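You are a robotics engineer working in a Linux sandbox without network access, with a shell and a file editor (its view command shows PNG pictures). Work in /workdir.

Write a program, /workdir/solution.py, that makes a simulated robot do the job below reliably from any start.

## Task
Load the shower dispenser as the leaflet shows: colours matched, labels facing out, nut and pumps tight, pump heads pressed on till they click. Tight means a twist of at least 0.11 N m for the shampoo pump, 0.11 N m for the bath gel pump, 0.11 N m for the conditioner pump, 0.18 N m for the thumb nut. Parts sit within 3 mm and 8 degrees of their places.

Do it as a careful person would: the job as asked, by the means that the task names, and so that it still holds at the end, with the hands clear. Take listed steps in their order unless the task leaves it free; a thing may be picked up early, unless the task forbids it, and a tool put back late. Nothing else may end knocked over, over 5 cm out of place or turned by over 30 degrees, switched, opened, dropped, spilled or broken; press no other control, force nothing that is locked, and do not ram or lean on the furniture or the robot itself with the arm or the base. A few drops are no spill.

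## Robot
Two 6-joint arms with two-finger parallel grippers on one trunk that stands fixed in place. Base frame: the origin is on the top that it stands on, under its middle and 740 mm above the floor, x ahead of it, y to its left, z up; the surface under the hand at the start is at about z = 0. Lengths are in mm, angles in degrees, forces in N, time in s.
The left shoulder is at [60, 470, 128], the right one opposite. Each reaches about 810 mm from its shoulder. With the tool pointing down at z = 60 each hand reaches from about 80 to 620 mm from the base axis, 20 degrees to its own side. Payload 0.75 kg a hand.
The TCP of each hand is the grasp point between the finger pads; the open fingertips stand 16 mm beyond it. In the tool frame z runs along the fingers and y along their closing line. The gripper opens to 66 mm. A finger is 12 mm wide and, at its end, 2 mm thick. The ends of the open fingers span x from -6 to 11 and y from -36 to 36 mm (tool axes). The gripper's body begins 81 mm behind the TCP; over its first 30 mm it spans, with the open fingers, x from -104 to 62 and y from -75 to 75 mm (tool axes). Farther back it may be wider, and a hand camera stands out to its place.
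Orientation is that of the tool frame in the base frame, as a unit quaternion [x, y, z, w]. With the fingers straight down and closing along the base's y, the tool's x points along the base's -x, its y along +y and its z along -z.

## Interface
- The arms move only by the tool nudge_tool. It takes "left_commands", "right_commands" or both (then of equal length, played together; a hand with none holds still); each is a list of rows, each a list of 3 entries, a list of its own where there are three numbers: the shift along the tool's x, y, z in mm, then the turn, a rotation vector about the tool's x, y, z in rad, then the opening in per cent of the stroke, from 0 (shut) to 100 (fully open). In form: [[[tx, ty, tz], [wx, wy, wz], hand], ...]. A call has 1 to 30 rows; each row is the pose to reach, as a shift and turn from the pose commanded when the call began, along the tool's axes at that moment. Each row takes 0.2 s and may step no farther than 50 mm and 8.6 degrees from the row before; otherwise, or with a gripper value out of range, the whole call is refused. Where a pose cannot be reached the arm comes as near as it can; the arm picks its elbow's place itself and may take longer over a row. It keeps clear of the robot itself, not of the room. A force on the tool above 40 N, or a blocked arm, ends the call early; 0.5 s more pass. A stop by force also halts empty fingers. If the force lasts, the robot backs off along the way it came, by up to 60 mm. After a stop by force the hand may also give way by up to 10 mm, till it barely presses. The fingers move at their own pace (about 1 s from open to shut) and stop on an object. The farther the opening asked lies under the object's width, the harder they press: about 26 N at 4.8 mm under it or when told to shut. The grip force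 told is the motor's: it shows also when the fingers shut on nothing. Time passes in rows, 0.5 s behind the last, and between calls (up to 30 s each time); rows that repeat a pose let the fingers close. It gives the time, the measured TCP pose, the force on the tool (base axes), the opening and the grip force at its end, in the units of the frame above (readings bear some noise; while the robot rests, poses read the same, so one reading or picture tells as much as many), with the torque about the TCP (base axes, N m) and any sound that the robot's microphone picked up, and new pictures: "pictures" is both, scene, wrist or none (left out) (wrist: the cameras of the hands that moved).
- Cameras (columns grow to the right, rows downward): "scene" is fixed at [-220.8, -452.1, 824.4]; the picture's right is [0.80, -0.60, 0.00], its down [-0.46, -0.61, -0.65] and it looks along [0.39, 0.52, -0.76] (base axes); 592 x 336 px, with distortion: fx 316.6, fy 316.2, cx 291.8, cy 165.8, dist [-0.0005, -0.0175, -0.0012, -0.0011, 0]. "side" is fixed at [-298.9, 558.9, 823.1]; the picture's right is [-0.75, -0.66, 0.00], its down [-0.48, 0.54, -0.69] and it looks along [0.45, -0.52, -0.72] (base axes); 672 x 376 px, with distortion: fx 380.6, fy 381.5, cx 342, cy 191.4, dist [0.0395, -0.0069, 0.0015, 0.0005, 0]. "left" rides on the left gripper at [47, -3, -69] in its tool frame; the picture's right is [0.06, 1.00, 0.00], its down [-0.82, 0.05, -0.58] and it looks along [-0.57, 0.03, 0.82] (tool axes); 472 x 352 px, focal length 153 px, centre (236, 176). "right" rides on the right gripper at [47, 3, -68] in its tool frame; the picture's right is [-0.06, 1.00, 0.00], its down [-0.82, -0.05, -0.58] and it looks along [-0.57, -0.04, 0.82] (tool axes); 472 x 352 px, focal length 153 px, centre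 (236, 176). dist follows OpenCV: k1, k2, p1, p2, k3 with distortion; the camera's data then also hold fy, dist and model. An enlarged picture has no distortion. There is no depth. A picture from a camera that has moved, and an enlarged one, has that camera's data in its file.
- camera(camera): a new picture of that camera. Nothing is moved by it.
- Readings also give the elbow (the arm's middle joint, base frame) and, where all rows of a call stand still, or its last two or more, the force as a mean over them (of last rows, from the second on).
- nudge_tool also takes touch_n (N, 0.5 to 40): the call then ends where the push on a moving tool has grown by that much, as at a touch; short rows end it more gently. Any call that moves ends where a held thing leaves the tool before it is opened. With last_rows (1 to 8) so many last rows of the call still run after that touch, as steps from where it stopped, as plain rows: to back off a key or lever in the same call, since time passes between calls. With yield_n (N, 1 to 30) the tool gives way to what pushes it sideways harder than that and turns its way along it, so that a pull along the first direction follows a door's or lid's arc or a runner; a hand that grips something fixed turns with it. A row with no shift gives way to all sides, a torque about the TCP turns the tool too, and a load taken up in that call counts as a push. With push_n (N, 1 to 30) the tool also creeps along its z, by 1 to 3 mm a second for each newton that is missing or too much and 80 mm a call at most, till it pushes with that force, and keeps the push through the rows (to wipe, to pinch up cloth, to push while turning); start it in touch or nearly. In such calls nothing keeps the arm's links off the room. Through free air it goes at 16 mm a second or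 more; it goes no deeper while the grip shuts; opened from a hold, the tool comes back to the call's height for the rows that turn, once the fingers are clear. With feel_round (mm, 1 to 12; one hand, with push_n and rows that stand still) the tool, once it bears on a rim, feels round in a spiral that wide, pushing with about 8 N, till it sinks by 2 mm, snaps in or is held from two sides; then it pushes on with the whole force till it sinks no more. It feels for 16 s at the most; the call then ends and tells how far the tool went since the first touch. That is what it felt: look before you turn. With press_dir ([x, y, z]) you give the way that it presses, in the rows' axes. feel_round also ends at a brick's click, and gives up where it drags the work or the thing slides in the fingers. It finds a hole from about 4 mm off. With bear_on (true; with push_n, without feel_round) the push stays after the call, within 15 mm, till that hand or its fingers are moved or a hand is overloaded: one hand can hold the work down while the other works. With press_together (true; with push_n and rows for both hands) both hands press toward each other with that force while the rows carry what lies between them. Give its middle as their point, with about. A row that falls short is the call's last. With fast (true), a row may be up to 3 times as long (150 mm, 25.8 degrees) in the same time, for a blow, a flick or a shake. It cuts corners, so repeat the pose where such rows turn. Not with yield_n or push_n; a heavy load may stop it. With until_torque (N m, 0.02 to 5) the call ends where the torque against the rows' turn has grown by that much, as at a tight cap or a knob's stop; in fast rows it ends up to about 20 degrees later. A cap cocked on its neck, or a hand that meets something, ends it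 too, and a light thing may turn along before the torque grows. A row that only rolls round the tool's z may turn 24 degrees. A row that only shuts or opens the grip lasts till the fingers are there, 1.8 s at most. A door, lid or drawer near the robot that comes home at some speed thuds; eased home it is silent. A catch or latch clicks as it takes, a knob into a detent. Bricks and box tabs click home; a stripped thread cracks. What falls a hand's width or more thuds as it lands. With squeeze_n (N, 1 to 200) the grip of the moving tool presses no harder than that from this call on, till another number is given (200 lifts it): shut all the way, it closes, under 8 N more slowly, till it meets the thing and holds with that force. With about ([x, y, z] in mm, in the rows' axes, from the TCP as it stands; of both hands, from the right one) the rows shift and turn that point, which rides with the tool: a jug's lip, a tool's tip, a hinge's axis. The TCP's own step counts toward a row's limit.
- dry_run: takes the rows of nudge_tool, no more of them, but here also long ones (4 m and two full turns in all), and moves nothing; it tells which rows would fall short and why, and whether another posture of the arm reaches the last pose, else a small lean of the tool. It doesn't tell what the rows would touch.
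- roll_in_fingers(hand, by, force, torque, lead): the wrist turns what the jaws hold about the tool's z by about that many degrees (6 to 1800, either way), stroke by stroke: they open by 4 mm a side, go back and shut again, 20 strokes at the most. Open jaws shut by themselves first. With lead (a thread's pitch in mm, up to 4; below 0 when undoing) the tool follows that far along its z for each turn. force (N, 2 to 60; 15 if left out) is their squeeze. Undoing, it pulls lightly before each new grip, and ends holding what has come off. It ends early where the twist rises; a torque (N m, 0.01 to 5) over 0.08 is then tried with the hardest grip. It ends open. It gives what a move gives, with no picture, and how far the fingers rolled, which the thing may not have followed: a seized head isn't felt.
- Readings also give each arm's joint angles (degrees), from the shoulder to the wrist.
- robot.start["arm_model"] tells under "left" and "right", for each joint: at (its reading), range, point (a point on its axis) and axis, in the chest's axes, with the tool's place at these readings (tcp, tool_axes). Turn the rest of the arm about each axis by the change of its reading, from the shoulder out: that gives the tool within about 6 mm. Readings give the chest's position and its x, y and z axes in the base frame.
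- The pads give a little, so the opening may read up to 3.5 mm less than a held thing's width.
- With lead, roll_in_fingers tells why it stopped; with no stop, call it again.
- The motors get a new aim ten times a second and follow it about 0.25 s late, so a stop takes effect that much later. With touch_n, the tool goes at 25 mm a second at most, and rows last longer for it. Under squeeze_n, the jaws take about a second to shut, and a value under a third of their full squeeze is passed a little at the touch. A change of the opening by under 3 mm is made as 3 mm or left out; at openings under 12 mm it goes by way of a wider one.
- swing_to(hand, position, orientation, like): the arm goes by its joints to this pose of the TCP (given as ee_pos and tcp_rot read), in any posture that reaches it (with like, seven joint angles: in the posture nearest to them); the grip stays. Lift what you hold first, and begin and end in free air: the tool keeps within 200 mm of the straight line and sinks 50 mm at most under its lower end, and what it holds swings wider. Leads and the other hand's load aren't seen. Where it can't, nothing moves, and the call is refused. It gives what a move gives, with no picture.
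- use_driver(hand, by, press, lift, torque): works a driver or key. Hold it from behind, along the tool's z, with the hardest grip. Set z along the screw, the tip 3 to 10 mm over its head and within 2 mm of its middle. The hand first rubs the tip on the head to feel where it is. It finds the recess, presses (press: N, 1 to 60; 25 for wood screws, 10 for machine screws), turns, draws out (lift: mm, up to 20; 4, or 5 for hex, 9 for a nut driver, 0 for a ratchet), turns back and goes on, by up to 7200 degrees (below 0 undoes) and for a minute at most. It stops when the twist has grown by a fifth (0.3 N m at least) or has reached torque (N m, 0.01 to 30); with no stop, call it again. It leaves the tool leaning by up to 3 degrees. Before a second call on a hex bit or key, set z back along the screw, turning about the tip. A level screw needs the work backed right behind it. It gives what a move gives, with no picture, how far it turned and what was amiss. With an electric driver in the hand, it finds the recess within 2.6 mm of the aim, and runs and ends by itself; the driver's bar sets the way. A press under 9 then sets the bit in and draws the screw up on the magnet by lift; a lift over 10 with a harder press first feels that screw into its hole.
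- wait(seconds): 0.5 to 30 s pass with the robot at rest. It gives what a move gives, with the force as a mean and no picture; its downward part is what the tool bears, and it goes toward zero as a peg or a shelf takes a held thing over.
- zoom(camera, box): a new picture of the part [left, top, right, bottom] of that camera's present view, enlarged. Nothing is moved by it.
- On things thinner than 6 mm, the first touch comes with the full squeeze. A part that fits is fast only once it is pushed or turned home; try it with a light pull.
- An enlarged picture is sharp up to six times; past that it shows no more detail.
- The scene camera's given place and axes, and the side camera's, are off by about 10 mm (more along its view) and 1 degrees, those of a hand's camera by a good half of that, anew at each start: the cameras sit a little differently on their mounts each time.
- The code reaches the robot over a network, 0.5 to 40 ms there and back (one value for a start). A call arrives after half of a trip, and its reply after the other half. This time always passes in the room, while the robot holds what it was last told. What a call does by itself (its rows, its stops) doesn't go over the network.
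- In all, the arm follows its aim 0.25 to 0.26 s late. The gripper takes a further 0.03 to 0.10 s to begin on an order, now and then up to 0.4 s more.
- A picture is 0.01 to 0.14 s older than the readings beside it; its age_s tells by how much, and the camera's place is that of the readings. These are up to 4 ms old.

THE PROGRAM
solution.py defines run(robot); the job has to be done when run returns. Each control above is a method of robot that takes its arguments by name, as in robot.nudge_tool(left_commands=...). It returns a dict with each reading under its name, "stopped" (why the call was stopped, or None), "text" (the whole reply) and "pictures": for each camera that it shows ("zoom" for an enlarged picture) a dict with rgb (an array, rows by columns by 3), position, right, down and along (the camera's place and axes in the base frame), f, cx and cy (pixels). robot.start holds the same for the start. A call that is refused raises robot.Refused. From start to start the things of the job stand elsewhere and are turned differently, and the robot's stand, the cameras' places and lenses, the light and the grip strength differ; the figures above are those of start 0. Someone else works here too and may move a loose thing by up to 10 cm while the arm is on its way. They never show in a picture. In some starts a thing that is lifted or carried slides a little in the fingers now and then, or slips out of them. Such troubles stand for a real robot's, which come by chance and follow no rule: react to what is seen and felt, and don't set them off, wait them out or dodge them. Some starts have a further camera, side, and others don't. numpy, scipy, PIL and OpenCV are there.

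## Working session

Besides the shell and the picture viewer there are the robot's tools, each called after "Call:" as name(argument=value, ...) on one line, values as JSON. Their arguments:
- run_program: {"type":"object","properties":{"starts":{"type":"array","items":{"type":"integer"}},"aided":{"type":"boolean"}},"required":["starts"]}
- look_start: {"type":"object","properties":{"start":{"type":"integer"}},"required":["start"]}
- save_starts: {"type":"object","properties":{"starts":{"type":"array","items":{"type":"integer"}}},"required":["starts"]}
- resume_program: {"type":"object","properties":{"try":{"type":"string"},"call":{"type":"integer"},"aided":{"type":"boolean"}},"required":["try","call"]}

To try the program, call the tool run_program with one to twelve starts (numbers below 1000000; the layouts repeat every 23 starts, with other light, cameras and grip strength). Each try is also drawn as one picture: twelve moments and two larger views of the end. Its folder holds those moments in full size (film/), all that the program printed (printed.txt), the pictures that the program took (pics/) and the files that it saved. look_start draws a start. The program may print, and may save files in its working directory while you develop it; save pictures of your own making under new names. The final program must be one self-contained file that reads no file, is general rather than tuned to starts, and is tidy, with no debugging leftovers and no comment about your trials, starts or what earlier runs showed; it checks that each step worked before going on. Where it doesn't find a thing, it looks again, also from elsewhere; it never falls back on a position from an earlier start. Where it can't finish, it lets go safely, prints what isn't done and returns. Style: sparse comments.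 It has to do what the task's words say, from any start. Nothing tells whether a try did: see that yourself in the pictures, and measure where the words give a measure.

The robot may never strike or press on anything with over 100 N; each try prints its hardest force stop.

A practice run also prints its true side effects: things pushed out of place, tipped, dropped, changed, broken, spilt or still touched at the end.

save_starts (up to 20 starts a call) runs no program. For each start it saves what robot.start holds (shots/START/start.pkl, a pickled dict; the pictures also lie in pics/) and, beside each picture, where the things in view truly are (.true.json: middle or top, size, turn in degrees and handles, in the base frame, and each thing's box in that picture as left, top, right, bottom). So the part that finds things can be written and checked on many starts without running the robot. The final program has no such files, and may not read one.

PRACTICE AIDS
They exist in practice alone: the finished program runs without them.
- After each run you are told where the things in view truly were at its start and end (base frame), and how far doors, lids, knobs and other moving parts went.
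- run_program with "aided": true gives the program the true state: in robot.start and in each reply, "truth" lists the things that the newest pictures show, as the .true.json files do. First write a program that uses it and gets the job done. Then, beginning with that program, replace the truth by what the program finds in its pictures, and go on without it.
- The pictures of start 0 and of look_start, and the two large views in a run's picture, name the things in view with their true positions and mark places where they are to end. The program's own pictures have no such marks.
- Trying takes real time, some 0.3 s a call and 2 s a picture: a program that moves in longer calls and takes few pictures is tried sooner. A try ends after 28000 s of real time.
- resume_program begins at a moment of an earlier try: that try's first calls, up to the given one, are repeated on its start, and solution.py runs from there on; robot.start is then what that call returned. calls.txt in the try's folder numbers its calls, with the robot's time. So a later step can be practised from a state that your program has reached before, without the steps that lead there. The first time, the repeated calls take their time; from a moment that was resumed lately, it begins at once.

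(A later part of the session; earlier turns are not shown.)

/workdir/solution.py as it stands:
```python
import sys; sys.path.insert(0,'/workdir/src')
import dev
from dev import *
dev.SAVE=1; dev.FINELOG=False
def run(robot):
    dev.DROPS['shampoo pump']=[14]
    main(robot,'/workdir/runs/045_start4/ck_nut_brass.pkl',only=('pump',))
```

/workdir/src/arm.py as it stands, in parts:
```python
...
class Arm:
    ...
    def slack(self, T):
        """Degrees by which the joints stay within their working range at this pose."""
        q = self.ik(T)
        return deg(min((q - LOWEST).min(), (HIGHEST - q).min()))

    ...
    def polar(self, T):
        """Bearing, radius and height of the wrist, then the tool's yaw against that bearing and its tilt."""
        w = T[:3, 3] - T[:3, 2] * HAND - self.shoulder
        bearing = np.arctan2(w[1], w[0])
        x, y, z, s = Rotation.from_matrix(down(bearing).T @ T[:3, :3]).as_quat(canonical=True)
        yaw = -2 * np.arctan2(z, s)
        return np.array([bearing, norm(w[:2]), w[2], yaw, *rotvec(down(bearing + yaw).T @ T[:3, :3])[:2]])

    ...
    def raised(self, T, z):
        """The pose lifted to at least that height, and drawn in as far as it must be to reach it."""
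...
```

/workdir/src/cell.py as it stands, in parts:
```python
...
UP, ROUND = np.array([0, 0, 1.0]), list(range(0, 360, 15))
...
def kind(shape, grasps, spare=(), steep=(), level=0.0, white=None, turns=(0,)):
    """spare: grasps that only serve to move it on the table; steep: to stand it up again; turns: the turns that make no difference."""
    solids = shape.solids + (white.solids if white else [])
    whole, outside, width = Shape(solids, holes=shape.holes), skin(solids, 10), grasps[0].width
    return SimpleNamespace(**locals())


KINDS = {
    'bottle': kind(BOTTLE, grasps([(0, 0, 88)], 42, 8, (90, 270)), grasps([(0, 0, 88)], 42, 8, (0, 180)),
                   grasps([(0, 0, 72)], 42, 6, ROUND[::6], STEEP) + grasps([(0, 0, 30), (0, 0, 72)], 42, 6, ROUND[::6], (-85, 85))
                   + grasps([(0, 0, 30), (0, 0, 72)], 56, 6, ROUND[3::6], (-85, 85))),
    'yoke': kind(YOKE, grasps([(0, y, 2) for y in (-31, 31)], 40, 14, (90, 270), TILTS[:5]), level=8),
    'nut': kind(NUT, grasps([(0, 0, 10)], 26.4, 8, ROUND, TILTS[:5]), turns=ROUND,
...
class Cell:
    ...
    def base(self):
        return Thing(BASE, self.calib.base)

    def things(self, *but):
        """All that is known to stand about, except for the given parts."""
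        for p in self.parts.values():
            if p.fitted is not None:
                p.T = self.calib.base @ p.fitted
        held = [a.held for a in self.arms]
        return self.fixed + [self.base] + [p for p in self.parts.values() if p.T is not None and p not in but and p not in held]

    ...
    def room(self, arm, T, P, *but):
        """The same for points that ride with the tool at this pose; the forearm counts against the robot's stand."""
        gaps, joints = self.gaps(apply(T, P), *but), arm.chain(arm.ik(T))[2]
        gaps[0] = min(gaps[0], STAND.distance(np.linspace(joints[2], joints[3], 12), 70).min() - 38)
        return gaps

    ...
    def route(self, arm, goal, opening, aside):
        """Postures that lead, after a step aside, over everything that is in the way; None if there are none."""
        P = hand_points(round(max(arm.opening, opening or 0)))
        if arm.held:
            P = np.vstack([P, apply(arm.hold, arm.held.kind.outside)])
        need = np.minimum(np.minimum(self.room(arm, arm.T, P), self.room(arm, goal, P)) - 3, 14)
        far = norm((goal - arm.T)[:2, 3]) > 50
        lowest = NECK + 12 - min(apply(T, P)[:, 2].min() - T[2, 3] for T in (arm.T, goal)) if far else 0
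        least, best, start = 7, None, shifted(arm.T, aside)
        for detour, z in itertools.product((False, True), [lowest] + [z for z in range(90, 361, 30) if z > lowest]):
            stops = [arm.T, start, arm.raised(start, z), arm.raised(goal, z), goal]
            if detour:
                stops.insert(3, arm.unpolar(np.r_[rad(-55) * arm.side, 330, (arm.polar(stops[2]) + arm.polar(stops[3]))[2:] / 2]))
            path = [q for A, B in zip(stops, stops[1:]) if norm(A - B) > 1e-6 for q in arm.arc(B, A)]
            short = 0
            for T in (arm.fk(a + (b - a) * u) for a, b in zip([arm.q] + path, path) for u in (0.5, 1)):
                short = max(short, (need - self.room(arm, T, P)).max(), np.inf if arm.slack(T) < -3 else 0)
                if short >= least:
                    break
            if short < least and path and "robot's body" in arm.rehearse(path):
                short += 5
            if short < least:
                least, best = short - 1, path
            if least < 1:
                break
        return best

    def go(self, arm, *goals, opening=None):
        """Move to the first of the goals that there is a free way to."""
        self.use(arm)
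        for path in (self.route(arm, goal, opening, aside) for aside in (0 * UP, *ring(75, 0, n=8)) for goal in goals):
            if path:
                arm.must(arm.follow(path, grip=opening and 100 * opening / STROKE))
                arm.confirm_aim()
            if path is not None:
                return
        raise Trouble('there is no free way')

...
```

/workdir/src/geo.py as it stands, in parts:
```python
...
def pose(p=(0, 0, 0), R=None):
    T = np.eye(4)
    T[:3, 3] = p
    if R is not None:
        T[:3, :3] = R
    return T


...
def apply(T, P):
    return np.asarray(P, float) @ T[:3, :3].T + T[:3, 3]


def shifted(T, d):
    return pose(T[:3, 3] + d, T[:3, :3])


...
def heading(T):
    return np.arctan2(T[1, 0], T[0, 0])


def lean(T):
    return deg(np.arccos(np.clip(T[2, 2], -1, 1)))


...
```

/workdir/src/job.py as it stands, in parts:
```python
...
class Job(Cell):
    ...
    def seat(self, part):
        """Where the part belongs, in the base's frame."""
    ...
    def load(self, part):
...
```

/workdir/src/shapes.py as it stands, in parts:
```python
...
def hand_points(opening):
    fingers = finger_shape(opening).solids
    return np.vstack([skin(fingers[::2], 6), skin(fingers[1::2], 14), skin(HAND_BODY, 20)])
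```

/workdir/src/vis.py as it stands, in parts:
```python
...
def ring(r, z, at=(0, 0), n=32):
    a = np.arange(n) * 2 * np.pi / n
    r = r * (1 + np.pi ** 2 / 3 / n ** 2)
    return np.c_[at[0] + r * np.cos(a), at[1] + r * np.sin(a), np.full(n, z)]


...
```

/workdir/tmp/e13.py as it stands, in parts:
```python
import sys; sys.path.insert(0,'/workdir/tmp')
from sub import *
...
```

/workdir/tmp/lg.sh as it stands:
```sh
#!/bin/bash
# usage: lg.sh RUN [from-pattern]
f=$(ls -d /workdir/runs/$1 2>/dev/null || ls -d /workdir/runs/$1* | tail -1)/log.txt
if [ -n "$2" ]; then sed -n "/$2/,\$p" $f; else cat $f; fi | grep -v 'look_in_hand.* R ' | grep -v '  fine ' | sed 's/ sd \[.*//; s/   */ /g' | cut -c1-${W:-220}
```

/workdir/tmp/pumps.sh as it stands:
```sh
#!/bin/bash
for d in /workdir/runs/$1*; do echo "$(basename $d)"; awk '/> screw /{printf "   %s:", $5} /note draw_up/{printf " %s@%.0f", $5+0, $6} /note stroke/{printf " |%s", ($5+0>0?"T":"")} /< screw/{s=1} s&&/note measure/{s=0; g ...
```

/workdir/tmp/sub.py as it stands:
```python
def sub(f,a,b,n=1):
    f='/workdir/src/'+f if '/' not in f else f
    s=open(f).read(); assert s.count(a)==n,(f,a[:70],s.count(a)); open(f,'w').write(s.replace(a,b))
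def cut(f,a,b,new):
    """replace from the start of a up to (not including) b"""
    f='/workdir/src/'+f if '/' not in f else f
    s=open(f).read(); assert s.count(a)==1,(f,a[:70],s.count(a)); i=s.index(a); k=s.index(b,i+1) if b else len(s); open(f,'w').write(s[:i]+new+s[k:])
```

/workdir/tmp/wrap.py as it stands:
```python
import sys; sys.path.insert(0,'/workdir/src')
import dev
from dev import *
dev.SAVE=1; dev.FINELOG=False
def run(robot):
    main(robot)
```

```bash
cd /workdir; cat tmp/plan.out; W=170 tmp/lg.sh 046_start4 'drop sham' | grep -v 'fit#' | grep -v 'note make_out' | head -60; tmp/pumps.sh 046
```

```text
0 Pb:l0/1 Ob:l0/4 Gb:l0/1 By:l0/4 Bn:l0/14 Gp:r27/16 Op:r19/14 Pp:r0/9 Gh:r26/6 Oh:r10/2 Ph:r10/2 12s
1 Pb:l19/3 Ob:l0/4 Gb:l0/0 By:l0/4 Bn:r0/8 Gp:r10/11 Op:r0/9 Pp:r0/9 Gh:r10/2 Oh:r0/8 Ph:r0/1 11s
2 Pb:l19/3 Ob:l0/4 Gb:l0/0 By:l0/4 Bn:r0/8 Gp:r10/11 Op:r0/9 Pp:r0/9 Gh:r0/1 [skew[0. 0.] l27 w47] relay[  60. -240.] Oh:r0/1 Ph:r10/2 14s
3 Pb:l19/2 Ob:l0/4 Gb:l0/0 By:l0/4 Bn:r0/8 Gp:r10/11 Op:r0/9 Pp:r0/9 Gh:r26/6 Oh:r10/2 Ph:r10/2 10s
4 Pb:l19/3 Ob:l0/4 Gb:l0/0 By:l0/4 Bn:r0/9 Gp:r10/11 Op:r0/9 Pp:r0/9 Gh:r0/1 Oh:r19/3 Ph:r10/2 12s
5 Pb:l0/0 Ob:l0/4 Gb:l0/0 By:l0/4 Bn:r0/9 Gp:r27/16 Op:r19/14 Pp:r0/9 Gh:r26/14 Oh:r10/2 Ph:l0/2 12s
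6 Pb:l0/1 Ob:l0/4 Gb:l10/1 By:l0/4 Bn:r0/9 Gp:r27/16 Op:r19/14 Pp:r0/9 Gh:r32/11 Oh:r10/2 Ph:r0/1 11s
7 Pb:l19/3 Ob:l0/4 Gb:l0/0 By:l0/4 Bn:r0/9 Gp:r10/11 Op:r0/9 Pp:r0/9 Gh:r0/1 Oh:r0/1 Ph:r0/1 11s
8 Pb:l19/2 Ob:l0/4 Gb:l0/1 By:l0/4 Bn:r0/8 Gp:r10/11 Op:r0/9 Pp:r0/9 Gh:r10/2 Oh:r0/1 Ph:r0/1 11s
9 Pb:l0/2 Ob:l0/4 Gb:l0/1 By:l0/4 Bn:r0/9 Gp:r19/14 Op:r0/10 Pp:r0/9 Gh:r10/2 Oh:r0/1 Ph:r0/1 12s
10 Pb:r0/0 Ob:r10/7 Gb:r0/0 By:r0/4 Bn:l0/8 Gp:l27/16 Op:l19/14 Pp:l0/9 Gh:r10/2 Oh:l10/3 Ph:l0/1 12s
11 Pb:l19/2 Ob:l10/7 Gb:l0/0 By:l0/4 Bn:r0/10 Gp:r10/11 Op:r0/9 Pp:r0/9 Gh:r0/1 Oh:r10/1 Ph:r10/3 13s
12 Pb:l19/3 Ob:l0/4 Gb:l0/0 By:l0/4 Bn:r0/8 Gp:r10/11 Op:r0/9 Pp:r0/9 Gh:r0/1 Oh:r10/2 Ph:r0/1 11s
13 Pb:l19/4 Ob:l0/4 Gb:l0/0 By:l0/4 Bn:r0/8 Gp:r10/11 Op:r0/9 Pp:r0/9 Gh:r10/3 Oh:r10/2 Ph:r10/2 12s
14 [skew[0. 0.] l10 w42] relay[220. 320.] Pb:l19/3 Ob:l0/4 Gb:l0/0 By:l0/4 Bn:r0/9 Gp:r10/11 Op:r0/9 Pp:r0/9 Gh:r10/2 [skew[0. 0.] l27 w47] relay[  60. -240.] Oh:r0/1 Ph:r0/1 13s
15 Pb:l19/4 Ob:l0/4 Gb:l0/0 By:l0/4 Bn:r0/12 Gp:r10/11 Op:r0/9 Pp:r0/9 Gh:r10/2 Oh:r0/1 Ph:r0/1 11s
16 Pb:l19/3 Ob:l0/4 Gb:l0/0 By:l0/4 Bn:r0/15 Gp:r10/11 Op:r0/9 Pp:r0/9 Gh:r0/1 Oh:r0/1 Ph:r0/2 12s
17 Pb:l19/2 Ob:l0/4 Gb:l0/0 By:l0/4 Bn:r0/8 Gp:r10/11 Op:r0/9 Pp:r0/9 Gh:r0/1 Oh:r26/5 Ph:r10/2 13s
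18 Pb:l19/3 Ob:l0/4 Gb:l0/1 By:l0/4 Bn:r0/8 Gp:r10/11 Op:r0/9 Pp:r0/9 Gh:r0/1 Oh:r0/4 Ph:r10/2 12s
19 Pb:l19/2 Ob:l0/4 Gb:l0/0 By:l0/4 Bn:r0/9 Gp:r10/11 Op:r0/9 Pp:r0/9 Gh:r0/6 Oh:r0/1 Ph:r0/1 12s
20 Pb:l19/4 Ob:l0/4 Gb:l0/0 By:l0/4 Bn:r0/8 Gp:r10/11 Op:r0/9 Pp:r0/9 Gh:r0/1 Oh:r0/1 Ph:r0/1 12s
21 Pb:l0/1 Ob:l0/4 Gb:l0/0 By:l0/4 Bn:l0/14 Gp:r27/16 Op:r19/14 Pp:r0/9 Gh:r27/6 Oh:r10/2 Ph:r0/1 13s
22 Pb:l0/1 Ob:l0/4 Gb:l0/0 By:l0/4 Bn:r0/17 Gp:r19/14 Op:r0/10 Pp:r0/9 Gh:r10/1 [skew[0. 0.] l27 w47] relay[100. 200.] Oh:l0/2 Ph:r0/1 16s
 684 568.4 !! drop shampoo pump T([ 237.6 -125.5 247.9] y-151 l0)
 684 568.4 > recover shampoo pump the right arm was stopped: injected drop
 685 569.1 < set_opening 0.0 -> 0.0 19N
 686 570.4 < set_opening 43.0 -> 43.2 0N
 687 571.5 > load shampoo pump
 687 571.5 > bring shampoo pump
 691 574.5 < go right T([259.5 -86.5 272.3] y-117 l180) q[ 62. 16. 60. 0. 104. -0.]
 695 577.0 < go right T([ 145.8 -104. 256.2] y-155 l165) q[ 84. -3. 89. -13. 85. 59.]
 699 580.6 < go right T([ 311.5 -187.3 256.2] y-80 l165) q[ 42. -2. 88. 13. 86. -59.]
 700 580.6 patches #1 shampoo pump [] truth {'c': [358.0, -304.0, 11.0], 'tilt': 83, 'yaw': 50.0, 'z': [-17.0, 38.0]}
 703 585.1 < go right T([150. -70. 320.] y-103 l180) q[ 78. 15. 52. -0. 113. 0.]
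 707 588.0 < go right T([ 60. -180. 320.] y-160 l180) q[ 90. -11. 84. -0. 107. 70.]
 711 591.2 < go right T([ 80. -300. 320.] y-97 l180) q[ 83. -33. 101. 0. 111. -0.]
 715 593.9 < go right T([ 280. -330. 320.] y-148 l180) q[ 32. -16. 89. 0. 107. 0.]
 719 597.8 < go right T([ 250. -160. 320.] y-52 l180) q[ 58. 4. 67. -0. 109. -70.]
 720 597.8 patches #2 shampoo pump [[324.0, -333.0, 25.0], [336.0, -338.0, 4.0]] truth {'c': [358.0, -304.0, 11.0], 'tilt': 83, 'yaw': 50.0, 'z': [-17.0, 38.0]}
 723 606.8 < go right T([ 325.8 -380.5 153.5] y-86 l150) q[ -2. -13. 124. 31. 75. -105.]
 727 613.1 < go right T([ 284.5 -307. 153.5] y141 l150) q[ 57. -13. 125. -31. 75. 106.]
 731 616.6 < go right T([ 364.4 -314.1 156.9] y-153 l180) q[ 27. -1. 106. 0. 76. -1.]
 732 616.6 > make_out shampoo pump [ 323.75 -333.41 24.62] (.., .., ..)
 732 616.6 patches #3 shampoo pump [[327.0, -334.0, 18.0], [317.0, -327.0, 52.0], [323.0, -317.0, -9.0]] truth {'c': [358.0, -304.0, 11.0], 'tilt': 83, 'yaw': 50.0, 'z': 
 732 616.6 < make_out True
 732 616.6 < make_out T([ 331.8 -328. 14.9] y-132 l84) mid [ 354. -304. 11.] truth {'c': [358.0, -304.0, 11.0], 'tilt': 83, 'yaw': 50.0, 'z': [-17.0, 38.0]}
 732 616.6 > inspect shampoo pump
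 735 620.7 < go right T([ 349.3 -336.6 140.7] y-155 l180) q[ 24. -5. 113. 0. 72. -0.]
 740 620.7 < plan_to_seat {22.5, right, {T([-8.7 2.3 12.9] y-15 l120), 31, 9, T([0. 0. 0.] y0 l0)}, T([156.2 9.4 118.4] y180 l0)}
 740 620.7 > take right shampoo pump {T([-8.7 2.3 12.9] y-15 l120), 31, 9, T([0. 0. 0.] y0 l0)}
 743 623.4 < go right T([ 324.4 -337.1 67.1] y-136 l156) q[ 15. -12. 139. 28. 39. -50.]
 745 624.3 < settle True [1.2 0.9 0.7 | 0.1 -0.5 -0.3]
 747 625.4 < settle True [0.8 0.3 0.7 | 0.2 -0.2 -0.1]
 754 629.8 < settle False [-0.1 0.3 1.1 | -0.4 -0.2 -0.2]
 755 631.0 < set_opening 0.0 -> 30.0 24N
 757 632.1 > recover shampoo pump there is no free way
 758 634.0 < set_opening 0.0 -> 29.7 23N
 759 635.1 > set_down right T([ 332.7 -328.5 17.5] y-79 l83)
 763 639.1 < go right T([ 323.9 -339.3 66.7] y-138 l151) q[ 13. -13. 143. 36. 36. -59.]
 766 640.7 < settle True [-0.6 0.3 -0.3 | 0.0 0.2 0.2]
 767 642.0 < settle True [-0.4 0.5 0.3 | -0.1 -0.3 1.0]
 768 643.1 > let_go right
 770 644.8 < set_opening 39.0 -> 38.7 0N
 771 645.9 > load shampoo pump
 771 645.9 > bring shampoo pump
 771 645.9 > inspect shampoo pump
 774 648.2 < go right T([ 350.1 -337.1 143.9] y-155 l180) q[ 25. -5. 112. 0. 73. -0.]
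 777 648.2 < plan_to_seat {24.9, right, {T([-7.8 4.5 12.9] y-30 l120), 31, 9, T([0. 0. 0.] y0 l0)}, T([156.2 9.4 118.4] y-165 l0)}
 777 648.2 > take right shampoo pump {T([-7.8 4.5 12.9] y-30 l120), 31, 9, T([0. 0. 0.] y0 l0)}
 780 650.9 < go right T([ 325.8 -338.6 66.6] y-139 l153) q[ 12. -12. 141. 34. 39. -56.]
 783 652.5 < settle True [0.4 -0.9 0.8 | -0.2 0.1 -0.0]
 785 653.5 < settle True [-0.0 0.5 0.7 | 0.1 -0.4 0.2]
 792 658.0 < settle False [-0.2 -0.4 0.7 | -1.2 -0.1 -0.5]
 793 659.1 < set_opening 0.0 -> 30.0 24N
 798 666.7 < go right T([164.3 6.9 268.1] y163 l120) q[ 58. 30. 58. 59. 104. 84.]
 798 666.7 > line_up right (108, 24, 3) [0. 0. 0.]
 801 666.7 < home miss [-0.4 1.6 -132.6 | -0.1 -0.2 -0.4] hold T([-7.9 -0.1 14.3] y-51 l120) op 30.0
 802 668.2 < settle True [0.1 -0.0 -0.8 | -0.1 0.1 -0.2]
 805 668.2 < home miss [0.3 -0.1 -124.5 | -0.1 0.1 -0.2] hold T([-7.9 -0.1 14.3] y-51 l120) op 30.0
 806 670.8 < settle True [0.4 -0.5 0.7 | -0.1 0.0 -0.0]
 809 670.8 < home miss [1.3 -0.3 -38.8 | -0.2 -0.1 -0.2] hold T([-7.9 -0.1 14.4] y-51 l121) op 30.0
 811 673.0 < settle True [0.3 -0.3 1.0 | 0.5 0.1 0.2]
 814 673.0 < home miss [-0.7 -0.4 -38.0 | 0.4 -0.3 0.4] hold T([-8. -0.1 14.4] y-51 l120) op 30.0
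046_start4
   shampoo: | | | 0@118 1@130 2@131 |T  h=0.07
   bath: | | | 0@109 1@130 2@127 3@129 |T  h=0.92
   conditioner: | | | 0@104 1@125 2@127 3@128 |T  h=0.66
```

```bash
cd /workdir; cat > tmp/t_route.py <<'E'
import sys,pickle; sys.path[:0]=['src','.','tmp']
from job import *
np.set_printoptions(suppress=True,linewidth=220,precision=1)
j,n=pickle.load(open('runs/045_start4/ck_nut_brass.pkl','rb'))
for p in j.parts.values(): p.kind=KINDS[p.sort]; p.shape=p.kind.whole
a=j.arms[1]; a.rehearse=lambda p:''; p=j.parts['pump','green']
for q,gy,gt,yaw in (([15,-12,139,28,39,-50],-15,120,180),([58,27,91,-7,95,163],0,130,150)):
    g=min(p.kind.grasps,key=lambda g:abs(lean(g.T)-gt)+abs((deg(heading(g.T))-gy+180)%360-180))
    a.motors=rad(q)-a.offset; a.opening=30; a.held=p; a.hold=inv(g.T); print('part',(a.T@a.hold)[:3,3],lean(a.T@a.hold))
    s=j.calib.base@j.seat(p); goal=shifted(pose(s[:3,3],rz(rad(yaw)))@g.T,135.6*UP); print('goal q',deg(a.ik(goal)),a.polar(a.T),a.polar(goal))
    P=np.vstack([hand_points(30),apply(a.hold,p.kind.outside)])
    need = np.minimum(np.minimum(j.room(a, a.T, P), j.room(a, goal, P)) - 3, 14)
    for z in 150,210,270,330:
        stops=[a.T,a.raised(a.T,z),a.raised(goal,z),goal]
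        for k,(A,B) in enumerate(zip(stops,stops[1:])):
            if norm(A-B)<1e-6: continue
            Q=np.array(a.arc(B,A)); Ts=[a.fk(x) for x in Q]; sh=np.array([need-j.room(a,T,P) for T in Ts]).max(0)
            print(z,k,'slack %.0f'%min(a.slack(T) for T in Ts),deg(Q.min(0)),deg(Q.max(0)),'short %.0f'%sh.max(),sh.argmax())
    print(j.route(a,goal,None,0*UP) is not None)
E
python tmp/t_route.py
```

```text
part [ 334.7 -327.9   60.8] 83.52524130468353
goal q [ 57.8  32.5  54.1  59.7 106.6  84.2] [  0.3 235.5 125.3   0.5  -0.1  -0.4] [  1.  510.8 238.8  -1.3   0.    1. ]
150 0 slack 35 [ 15.  -20.3 129.3  21.   47.3 -44.1] [ 15.  -16.9 134.6  23.7  55.4 -39.9] short -9 14
150 1 slack 12 [ 17.4 -17.4  54.1   4.8  57.2 -31.5] [ 57.8  32.5 126.5  59.7 109.6  84.2] short 14 12
210 0 slack 34 [ 15.  -23.  119.8  18.7  46.4 -44.7] [ 15.  -16.4 135.2  24.1  67.  -35.1] short -7 14
210 1 slack 11 [ 17.5 -19.8  54.1   4.7  68.4 -27.7] [ 57.8  32.5 117.4  59.7 111.   84.2] short 12 12
270 0 slack 35 [ 15.  -23.3 108.4  17.6  47.4 -44.1] [ 15.  -16.9 134.6  23.7  77.9 -31.3] short -9 14
270 1 slack 9 [ 17.5 -20.2  53.5   4.6  79.  -25.1] [ 57.8  32.5 106.9  59.8 113.   84.8] short 10 12
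270 2 slack 15 [ 57.8  32.5  54.1  59.7 106.6  84.2] [ 57.8  32.5  54.1  59.7 106.6  84.2] short -4 3
330 0 slack 33 [ 15.  -23.4  95.1  17.2  46.8 -44.4] [ 15.  -16.6 134.9  23.9  88.7 -28. ] short -8 14
330 1 slack -1 [ 17.5 -18.5  34.6   4.7  90.1 -22.5] [ 57.8  36.6  93.8  64.7 122.9  98.8] short -16 0
330 2 slack 12 [ 57.8  32.5  46.1  59.7 106.6  84.2] [ 57.8  33.6  54.1  61.6 109.9  90.5] short -4 3
True
part [ 260.  -202.3   51.2] 83.55752735936241
goal q [59.4 21.1 66.9 50.  91.8 91.1] [  1.  454.1  99.4  -2.8   0.1  -0.6] [  1.  463.3 268.9  -1.6   0.    0.9]
150 0 slack 9 [ 58.   20.9  82.8  -7.4  99.6 161.2] [ 58.   24.5  88.8  -7.1 109.2 162.4] short 11 1
150 1 slack 14 [58.1 20.4 66.9 -8.1 79.1 91.1] [ 59.4  21.1  81.9  50.  104.3 156.6] short 0 8
210 0 slack 2 [ 58.   19.1  73.9  -8.  100.8 159.6] [ 58.   24.   88.2  -7.1 119.8 162.3] short 5 1
210 1 slack 8 [58.1 19.2 66.9 -8.6 82.7 91.1] [ 59.4  21.1  73.4  50.  114.2 155.1] short -4 8
270 0 slack -10 [ 58.   19.   61.3  -9.3 101.5 157.4] [ 58.   23.7  87.8  -7.1 131.5 162.2] short 2 7
270 1 slack -3 [58.1 19.9 61.7 -9.6 85.9 91.3] [ 59.4  21.1  66.6  50.  125.1 153.1] short -5 3
270 2 slack 30 [59.4 21.1 66.9 50.  91.8 91.1] [59.4 21.1 66.9 50.  91.8 91.1] short -4 3
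330 0 slack -24 [ 58.   19.1  41.6 -12.6 101.  153.1] [ 58.   24.7  88.1  -7.1 146.1 162.3] short 3 1
330 1 slack -18 [ 58.1  23.4  42.4 -12.1  97.3 101.4] [ 59.4  24.5  51.3  51.1 139.5 149.4] short -16 0
330 2 slack 26 [59.4 21.1 60.  50.  91.8 91.1] [59.4 21.7 66.9 50.3 95.8 95.9] short -4 3
False
```

```bash
cd /workdir; cat > tmp/e14.py <<'E'
import sys; sys.path.insert(0,'/workdir/tmp')
from sub import *
cut('cell.py','            path = [q for A, B in zip(stops, stops[1:]) if norm(A - B) > 1e-6','''                if short >= least:''','''            wanted = [q for A, B in zip(stops, stops[1:]) if norm(A - B) > 1e-6 for q in arm.arc(B, A)]
            path = [np.clip(q, LOWEST - rad(3), HIGHEST + rad(3)) for q in wanted]
            short = 0 if np.array_equal(path, wanted) else 2
            for a, b in zip([arm.q] + path, path):
                short = max(short, np.inf * (abs(b - a).max() > 0.8) or 0, *((need - self.room(arm, arm.fk(q), P)).max() for q in ((a + b) / 2, b)))
''')
sub('cell.py','np.inf * (abs(b - a).max() > 0.8) or 0','least * (abs(b - a).max() > 0.8)')
sub('cell.py','''for aside in (0 * UP, *ring(75, 0, n=8)) for goal in goals):''','''for aside in (0 * UP, *ring(75, 0, n=8)) for goal in goals if arm.slack(goal) > -3):''')
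E
python tmp/e14.py; sed -n '/def route/,/def park/p' src/cell.py; python tmp/t_route.py | grep -E 'True|False'; python tmp/t_plan.py 0 2 5 10 14 21 22
```

```text
    def route(self, arm, goal, opening, aside):
        """Postures that lead, after a step aside, over everything that is in the way; None if there are none."""
        P = hand_points(round(max(arm.opening, opening or 0)))
        if arm.held:
            P = np.vstack([P, apply(arm.hold, arm.held.kind.outside)])
        need = np.minimum(np.minimum(self.room(arm, arm.T, P), self.room(arm, goal, P)) - 3, 14)
        far = norm((goal - arm.T)[:2, 3]) > 50
        lowest = NECK + 12 - min(apply(T, P)[:, 2].min() - T[2, 3] for T in (arm.T, goal)) if far else 0
        least, best, start = 7, None, shifted(arm.T, aside)
        for detour, z in itertools.product((False, True), [lowest] + [z for z in range(90, 361, 30) if z > lowest]):
            stops = [arm.T, start, arm.raised(start, z), arm.raised(goal, z), goal]
            if detour:
                stops.insert(3, arm.unpolar(np.r_[rad(-55) * arm.side, 330, (arm.polar(stops[2]) + arm.polar(stops[3]))[2:] / 2]))
            wanted = [q for A, B in zip(stops, stops[1:]) if norm(A - B) > 1e-6 for q in arm.arc(B, A)]
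            path = [np.clip(q, LOWEST - rad(3), HIGHEST + rad(3)) for q in wanted]
            short = 0 if np.array_equal(path, wanted) else 2
            for a, b in zip([arm.q] + path, path):
                short = max(short, least * (abs(b - a).max() > 0.8), *((need - self.room(arm, arm.fk(q), P)).max() for q in ((a + b) / 2, b)))
                if short >= least:
                    break
            if short < least and path and "robot's body" in arm.rehearse(path):
                short += 5
            if short < least:
                least, best = short - 1, path
            if least < 1:
                break
        return best

    def go(self, arm, *goals, opening=None):
        """Move to the first of the goals that there is a free way to."""
        self.use(arm)
        for path in (self.route(arm, goal, opening, aside) for aside in (0 * UP, *ring(75, 0, n=8)) for goal in goals if arm.slack(goal) > -3):
            if path:
                arm.must(arm.follow(path, grip=opening and 100 * opening / STROKE))
                arm.confirm_aim()
            if path is not None:
                return
        raise Trouble('there is no free way')

    def park(self, arm):
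True
False
0 Pb:l0/1 Ob:l0/4 Gb:l0/1 By:l0/4 Bn:l0/14 Gp:r27/16 Op:r19/14 Pp:r0/9 Gh:r26/6 Oh:r10/2 Ph:r10/2 12s
2 Pb:l19/3 Ob:l0/4 Gb:l0/0 By:l0/4 Bn:r0/8 Gp:r10/11 Op:r0/9 Pp:r0/9 Gh:r0/1 [skew[0. 0.] l27 w47] relay[  60. -240.] Oh:r0/1 Ph:r10/2 13s
5 Pb:l0/0 Ob:l0/4 Gb:l0/0 By:l0/4 Bn:r0/9 Gp:r27/16 Op:r19/14 Pp:r0/9 Gh:r26/14 Oh:r10/2 Ph:l0/2 11s
10 Pb:r0/0 Ob:r10/7 Gb:r0/0 By:r0/4 Bn:l0/8 Gp:l27/16 Op:l19/14 Pp:l0/9 Gh:r10/2 Oh:l10/3 Ph:l0/1 12s
14 [skew[0. 0.] l10 w42] relay[220. 320.] Pb:l19/3 Ob:l0/4 Gb:l0/0 By:l0/4 Bn:r0/9 Gp:r10/11 Op:r0/9 Pp:r0/9 Gh:r10/2 [skew[0. 0.] l27 w47] relay[  60. -240.] Oh:r0/1 Ph:r0/1 13s
21 Pb:l0/1 Ob:l0/4 Gb:l0/0 By:l0/4 Bn:l0/14 Gp:r27/16 Op:r19/14 Pp:r0/9 Gh:r27/6 Oh:r10/2 Ph:r0/1 11s
22 Pb:l0/1 Ob:l0/4 Gb:l0/0 By:l0/4 Bn:r0/17 Gp:r19/14 Op:r0/10 Pp:r0/9 Gh:r10/1 [skew[0. 0.] l27 w47] relay[100. 200.] Oh:l0/2 Ph:r0/1 14s
```

```bash
cd /workdir; cat > tmp/e15.py <<'E'
import sys; sys.path.insert(0,'/workdir/tmp')
from sub import *
cut('cell.py','            for a, b in zip([arm.q] + path, path):','''                if short >= least:''','''            for a, b in zip([arm.q] + path, path):
                gaps = np.minimum(*(self.room(arm, arm.fk(q), P) for q in ((a + b) / 2, b)))
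                short = max(short, (need - gaps).max()) if abs(b - a).max() < 0.8 else np.inf
''')
sub('cell.py','''        for path in (self.route(arm, goal, opening, aside) for aside in (0 * UP, *ring(75, 0, n=8)) for goal in goals if arm.slack(goal) > -3):
''','''        for aside, goal in itertools.product((0 * UP, *ring(75, 0, n=8)), goals):
            path = self.route(arm, goal, opening, aside) if arm.slack(goal) > -3 else None
''')
sub('/workdir/tmp/t_route.py',"print(j.route(a,goal,None,0*UP) is not None)","print('R',[j.route(a,goal,None,s) is not None for s in (0 * UP, *ring(75, 0, n=8))])")
E
python tmp/e15.py; time python tmp/t_route.py | grep -E '^R'; cp tmp/wrap.py solution.py
```

```text
R [True, False, False, True, False, False, False, True, False]
R [False, False, False, False, False, False, False, False, False]
real	0m3.755s
user	0m3.809s
sys	0m0.091s
```

```bash
cd /workdir; cat >> tmp/t_route.py <<'E'
print([getattr(t,'name',t.tint) for t in j.things()]); print('need',need, j.room(a,a.T,P))
for s in ring(75,0,n=8)[:4]:
  for z in 180,240,300:
    start=shifted(a.T,s); stops=[a.T,start,a.raised(start,z),a.raised(goal,z),goal]; out=[]
    for k,(A,B) in enumerate(zip(stops,stops[1:])):
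        if norm(A-B)<1e-6: continue
        Q=np.clip(a.arc(B,A),LOWEST-rad(3),HIGHEST+rad(3)); sh=np.array([need-j.room(a,a.fk(x),P) for x in Q]).max(0); out.append('%.0f(%d) j%.0f q5 %.0f q6 %.0f'%(sh.max(),sh.argmax(),deg(abs(np.diff(Q,axis=0)).max(initial=0)),deg(Q[-1,4]),deg(Q[-1,5])))
    print(s,z,' | '.join(out))
E
python tmp/t_route.py | tail -14
```

```text
[None, 'wood', None, 'shampoo bottle', 'bath gel bottle', 'conditioner bottle', 'bath gel pump', 'conditioner pump', 'yoke', 'shampoo head', 'bath gel head', 'conditioner head', 'nut']
need [14.   8.9 14.  14.  14.  14.  14.  14.  14.  14.  14.  14.  14.  14.   4.4] [ 60.6  11.9  30.   87.9  41.2  30.5  24.8  24.8  30.5 125.4 214.5 104.9  42.1 302.9   7.4]
[78.9  0.   0. ] 180 68(14) j8 q5 100 q6 155 | 50(14) j7 q5 119 q6 151 | 17(14) j6 q5 92 q6 91
[78.9  0.   0. ] 240 68(14) j8 q5 100 q6 155 | 52(14) j9 q5 125 q6 147 | -3(14) j6 q5 92 q6 91
[78.9  0.   0. ] 300 68(14) j8 q5 100 q6 155 | 49(14) j16 q5 125 q6 141 | -16(8) j6 q5 96 q6 96 | -4(3) j0 q5 92 q6 91
[55.8 55.8  0. ] 180 47(14) j14 q5 106 q6 160 | 29(14) j8 q5 125 q6 156 | 0(14) j6 q5 92 q6 91
[55.8 55.8  0. ] 240 47(14) j14 q5 106 q6 160 | 30(14) j11 q5 125 q6 153 | -4(3) j7 q5 92 q6 91
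[55.8 55.8  0. ] 300 47(14) j14 q5 106 q6 160 | 25(14) j13 q5 125 q6 150 | -16(0) j6 q5 96 q6 96 | -4(3) j0 q5 92 q6 91
[ 0.  78.9  0. ] 180 17(12) j12 q5 105 q6 166 | -0(1) j7 q5 125 q6 164 | -2(8) j6 q5 92 q6 91
[ 0.  78.9  0. ] 240 17(12) j12 q5 105 q6 166 | -0(1) j12 q5 125 q6 162 | -3(3) j7 q5 92 q6 91
[ 0.  78.9  0. ] 300 17(12) j12 q5 105 q6 166 | 4(1) j14 q5 125 q6 161 | -16(0) j6 q5 96 q6 96 | -4(3) j0 q5 92 q6 91
[-55.8  55.8   0. ] 180 20(4) j5 q5 99 q6 171 | 13(12) j7 q5 118 q6 170 | 0(3) j6 q5 92 q6 91
[-55.8  55.8   0. ] 240 20(4) j5 q5 99 q6 171 | 13(12) j7 q5 125 q6 170 | -0(3) j6 q5 92 q6 91
[-55.8  55.8   0. ] 300 20(4) j5 q5 99 q6 171 | 13(12) j13 q5 125 q6 169 | -16(0) j6 q5 96 q6 96 | -4(3) j0 q5 92 q6 91
```

```bash
cd /workdir; sed -i 's/for s in (0 \* UP, \*ring(75, 0, n=8))\]/for s in (0 * UP, *ring(25, 0, n=8),*ring(50, 0, n=8))]/' tmp/t_route.py; python tmp/t_route.py | grep '^R'
```

```text
R [True, False, False, True, False, False, True, True, False, False, False, True, False, False, False, True, False]
R [False, False, False, False, False, False, False, False, False, False, False, False, False, False, False, False, False]
```

```bash
cd /workdir; sed -i 's/^for s in ring(75,0,n=8)\[:4\]:/for s in [0*UP,*ring(25,0,n=8)[:4]]:/; s/for z in 180,240,300:/for z in 210,240,270:/' tmp/t_route.py; python tmp/t_route.py | tail -15
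```

```text
[0. 0. 0.] 210 5(1) j7 q5 120 q6 160 | -4(8) j6 q5 92 q6 91
[0. 0. 0.] 240 8(1) j7 q5 125 q6 159 | -4(3) j6 q5 92 q6 91
[0. 0. 0.] 270 2(7) j9 q5 125 q6 157 | -5(3) j6 q5 92 q6 91 | -4(3) j0 q5 92 q6 91
[26.3  0.   0. ] 210 21(14) j0 q5 96 q6 160 | 4(14) j7 q5 121 q6 156 | -4(8) j6 q5 92 q6 91
[26.3  0.   0. ] 240 21(14) j0 q5 96 q6 160 | 5(14) j7 q5 125 q6 155 | -4(3) j6 q5 92 q6 91
[26.3  0.   0. ] 270 21(14) j0 q5 96 q6 160 | 2(14) j10 q5 125 q6 153 | -5(3) j6 q5 92 q6 91 | -4(3) j0 q5 92 q6 91
[18.6 18.6  0. ] 210 14(14) j0 q5 98 q6 162 | -3(14) j7 q5 123 q6 158 | -4(8) j6 q5 92 q6 91
[18.6 18.6  0. ] 240 14(14) j0 q5 98 q6 162 | -2(14) j7 q5 125 q6 157 | -4(3) j6 q5 92 q6 91
[18.6 18.6  0. ] 270 14(14) j0 q5 98 q6 162 | -5(14) j11 q5 125 q6 156 | -5(3) j6 q5 92 q6 91 | -4(3) j0 q5 92 q6 91
[ 0.  26.3  0. ] 210 2(1) j0 q5 98 q6 164 | 9(6) j7 q5 123 q6 161 | -4(3) j6 q5 92 q6 91
[ 0.  26.3  0. ] 240 2(1) j0 q5 98 q6 164 | 8(6) j7 q5 125 q6 160 | -4(3) j6 q5 92 q6 91
[ 0.  26.3  0. ] 270 2(1) j0 q5 98 q6 164 | 9(6) j10 q5 125 q6 159 | -5(3) j6 q5 92 q6 91 | -4(3) j0 q5 92 q6 91
[-18.6  18.6   0. ] 210 10(1) j0 q5 96 q6 166 | 17(6) j7 q5 121 q6 163 | -2(3) j6 q5 92 q6 91
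[-18.6  18.6   0. ] 240 10(1) j0 q5 96 q6 166 | 15(6) j7 q5 125 q6 162 | -2(3) j6 q5 92 q6 91
[-18.6  18.6   0. ] 270 10(1) j0 q5 96 q6 166 | 21(6) j9 q5 125 q6 161 | -4(3) j6 q5 92 q6 91 | -4(3) j0 q5 92 q6 91
```

```bash
cd /workdir; cat > tmp/e16.py <<'E'
import sys; sys.path.insert(0,'/workdir/tmp')
from sub import *
sub('cell.py','(0 * UP, *ring(75, 0, n=8)), goals)','(0 * UP, *ring(25, 0, n=8), *ring(60, 0, n=8)), goals)')
sub('cell.py',''', 14)
        far = ''',''', 14)
        need[-1] -= min(25, norm(aside))
        far = ''')
E
python tmp/e16.py; python tmp/t_route.py | grep '^R'; python tmp/t_plan.py 0 10; cp tmp/wrap.py solution.py
```

```text
R [True, True, True, True, False, False, True, True, True, False, True, True, False, False, False, True, True]
R [False, True, True, False, False, False, False, False, True, False, True, False, False, False, False, False, True]
0 Pb:l0/1 Ob:l0/4 Gb:l0/1 By:l0/4 Bn:l0/14 Gp:r27/16 Op:r19/14 Pp:r0/9 Gh:r26/6 Oh:r10/2 Ph:r10/2 11s
10 Pb:r0/0 Ob:r10/7 Gb:r0/0 By:r0/4 Bn:l0/8 Gp:l27/16 Op:l19/14 Pp:l0/9 Gh:r10/2 Oh:l10/3 Ph:l0/1 11s
```

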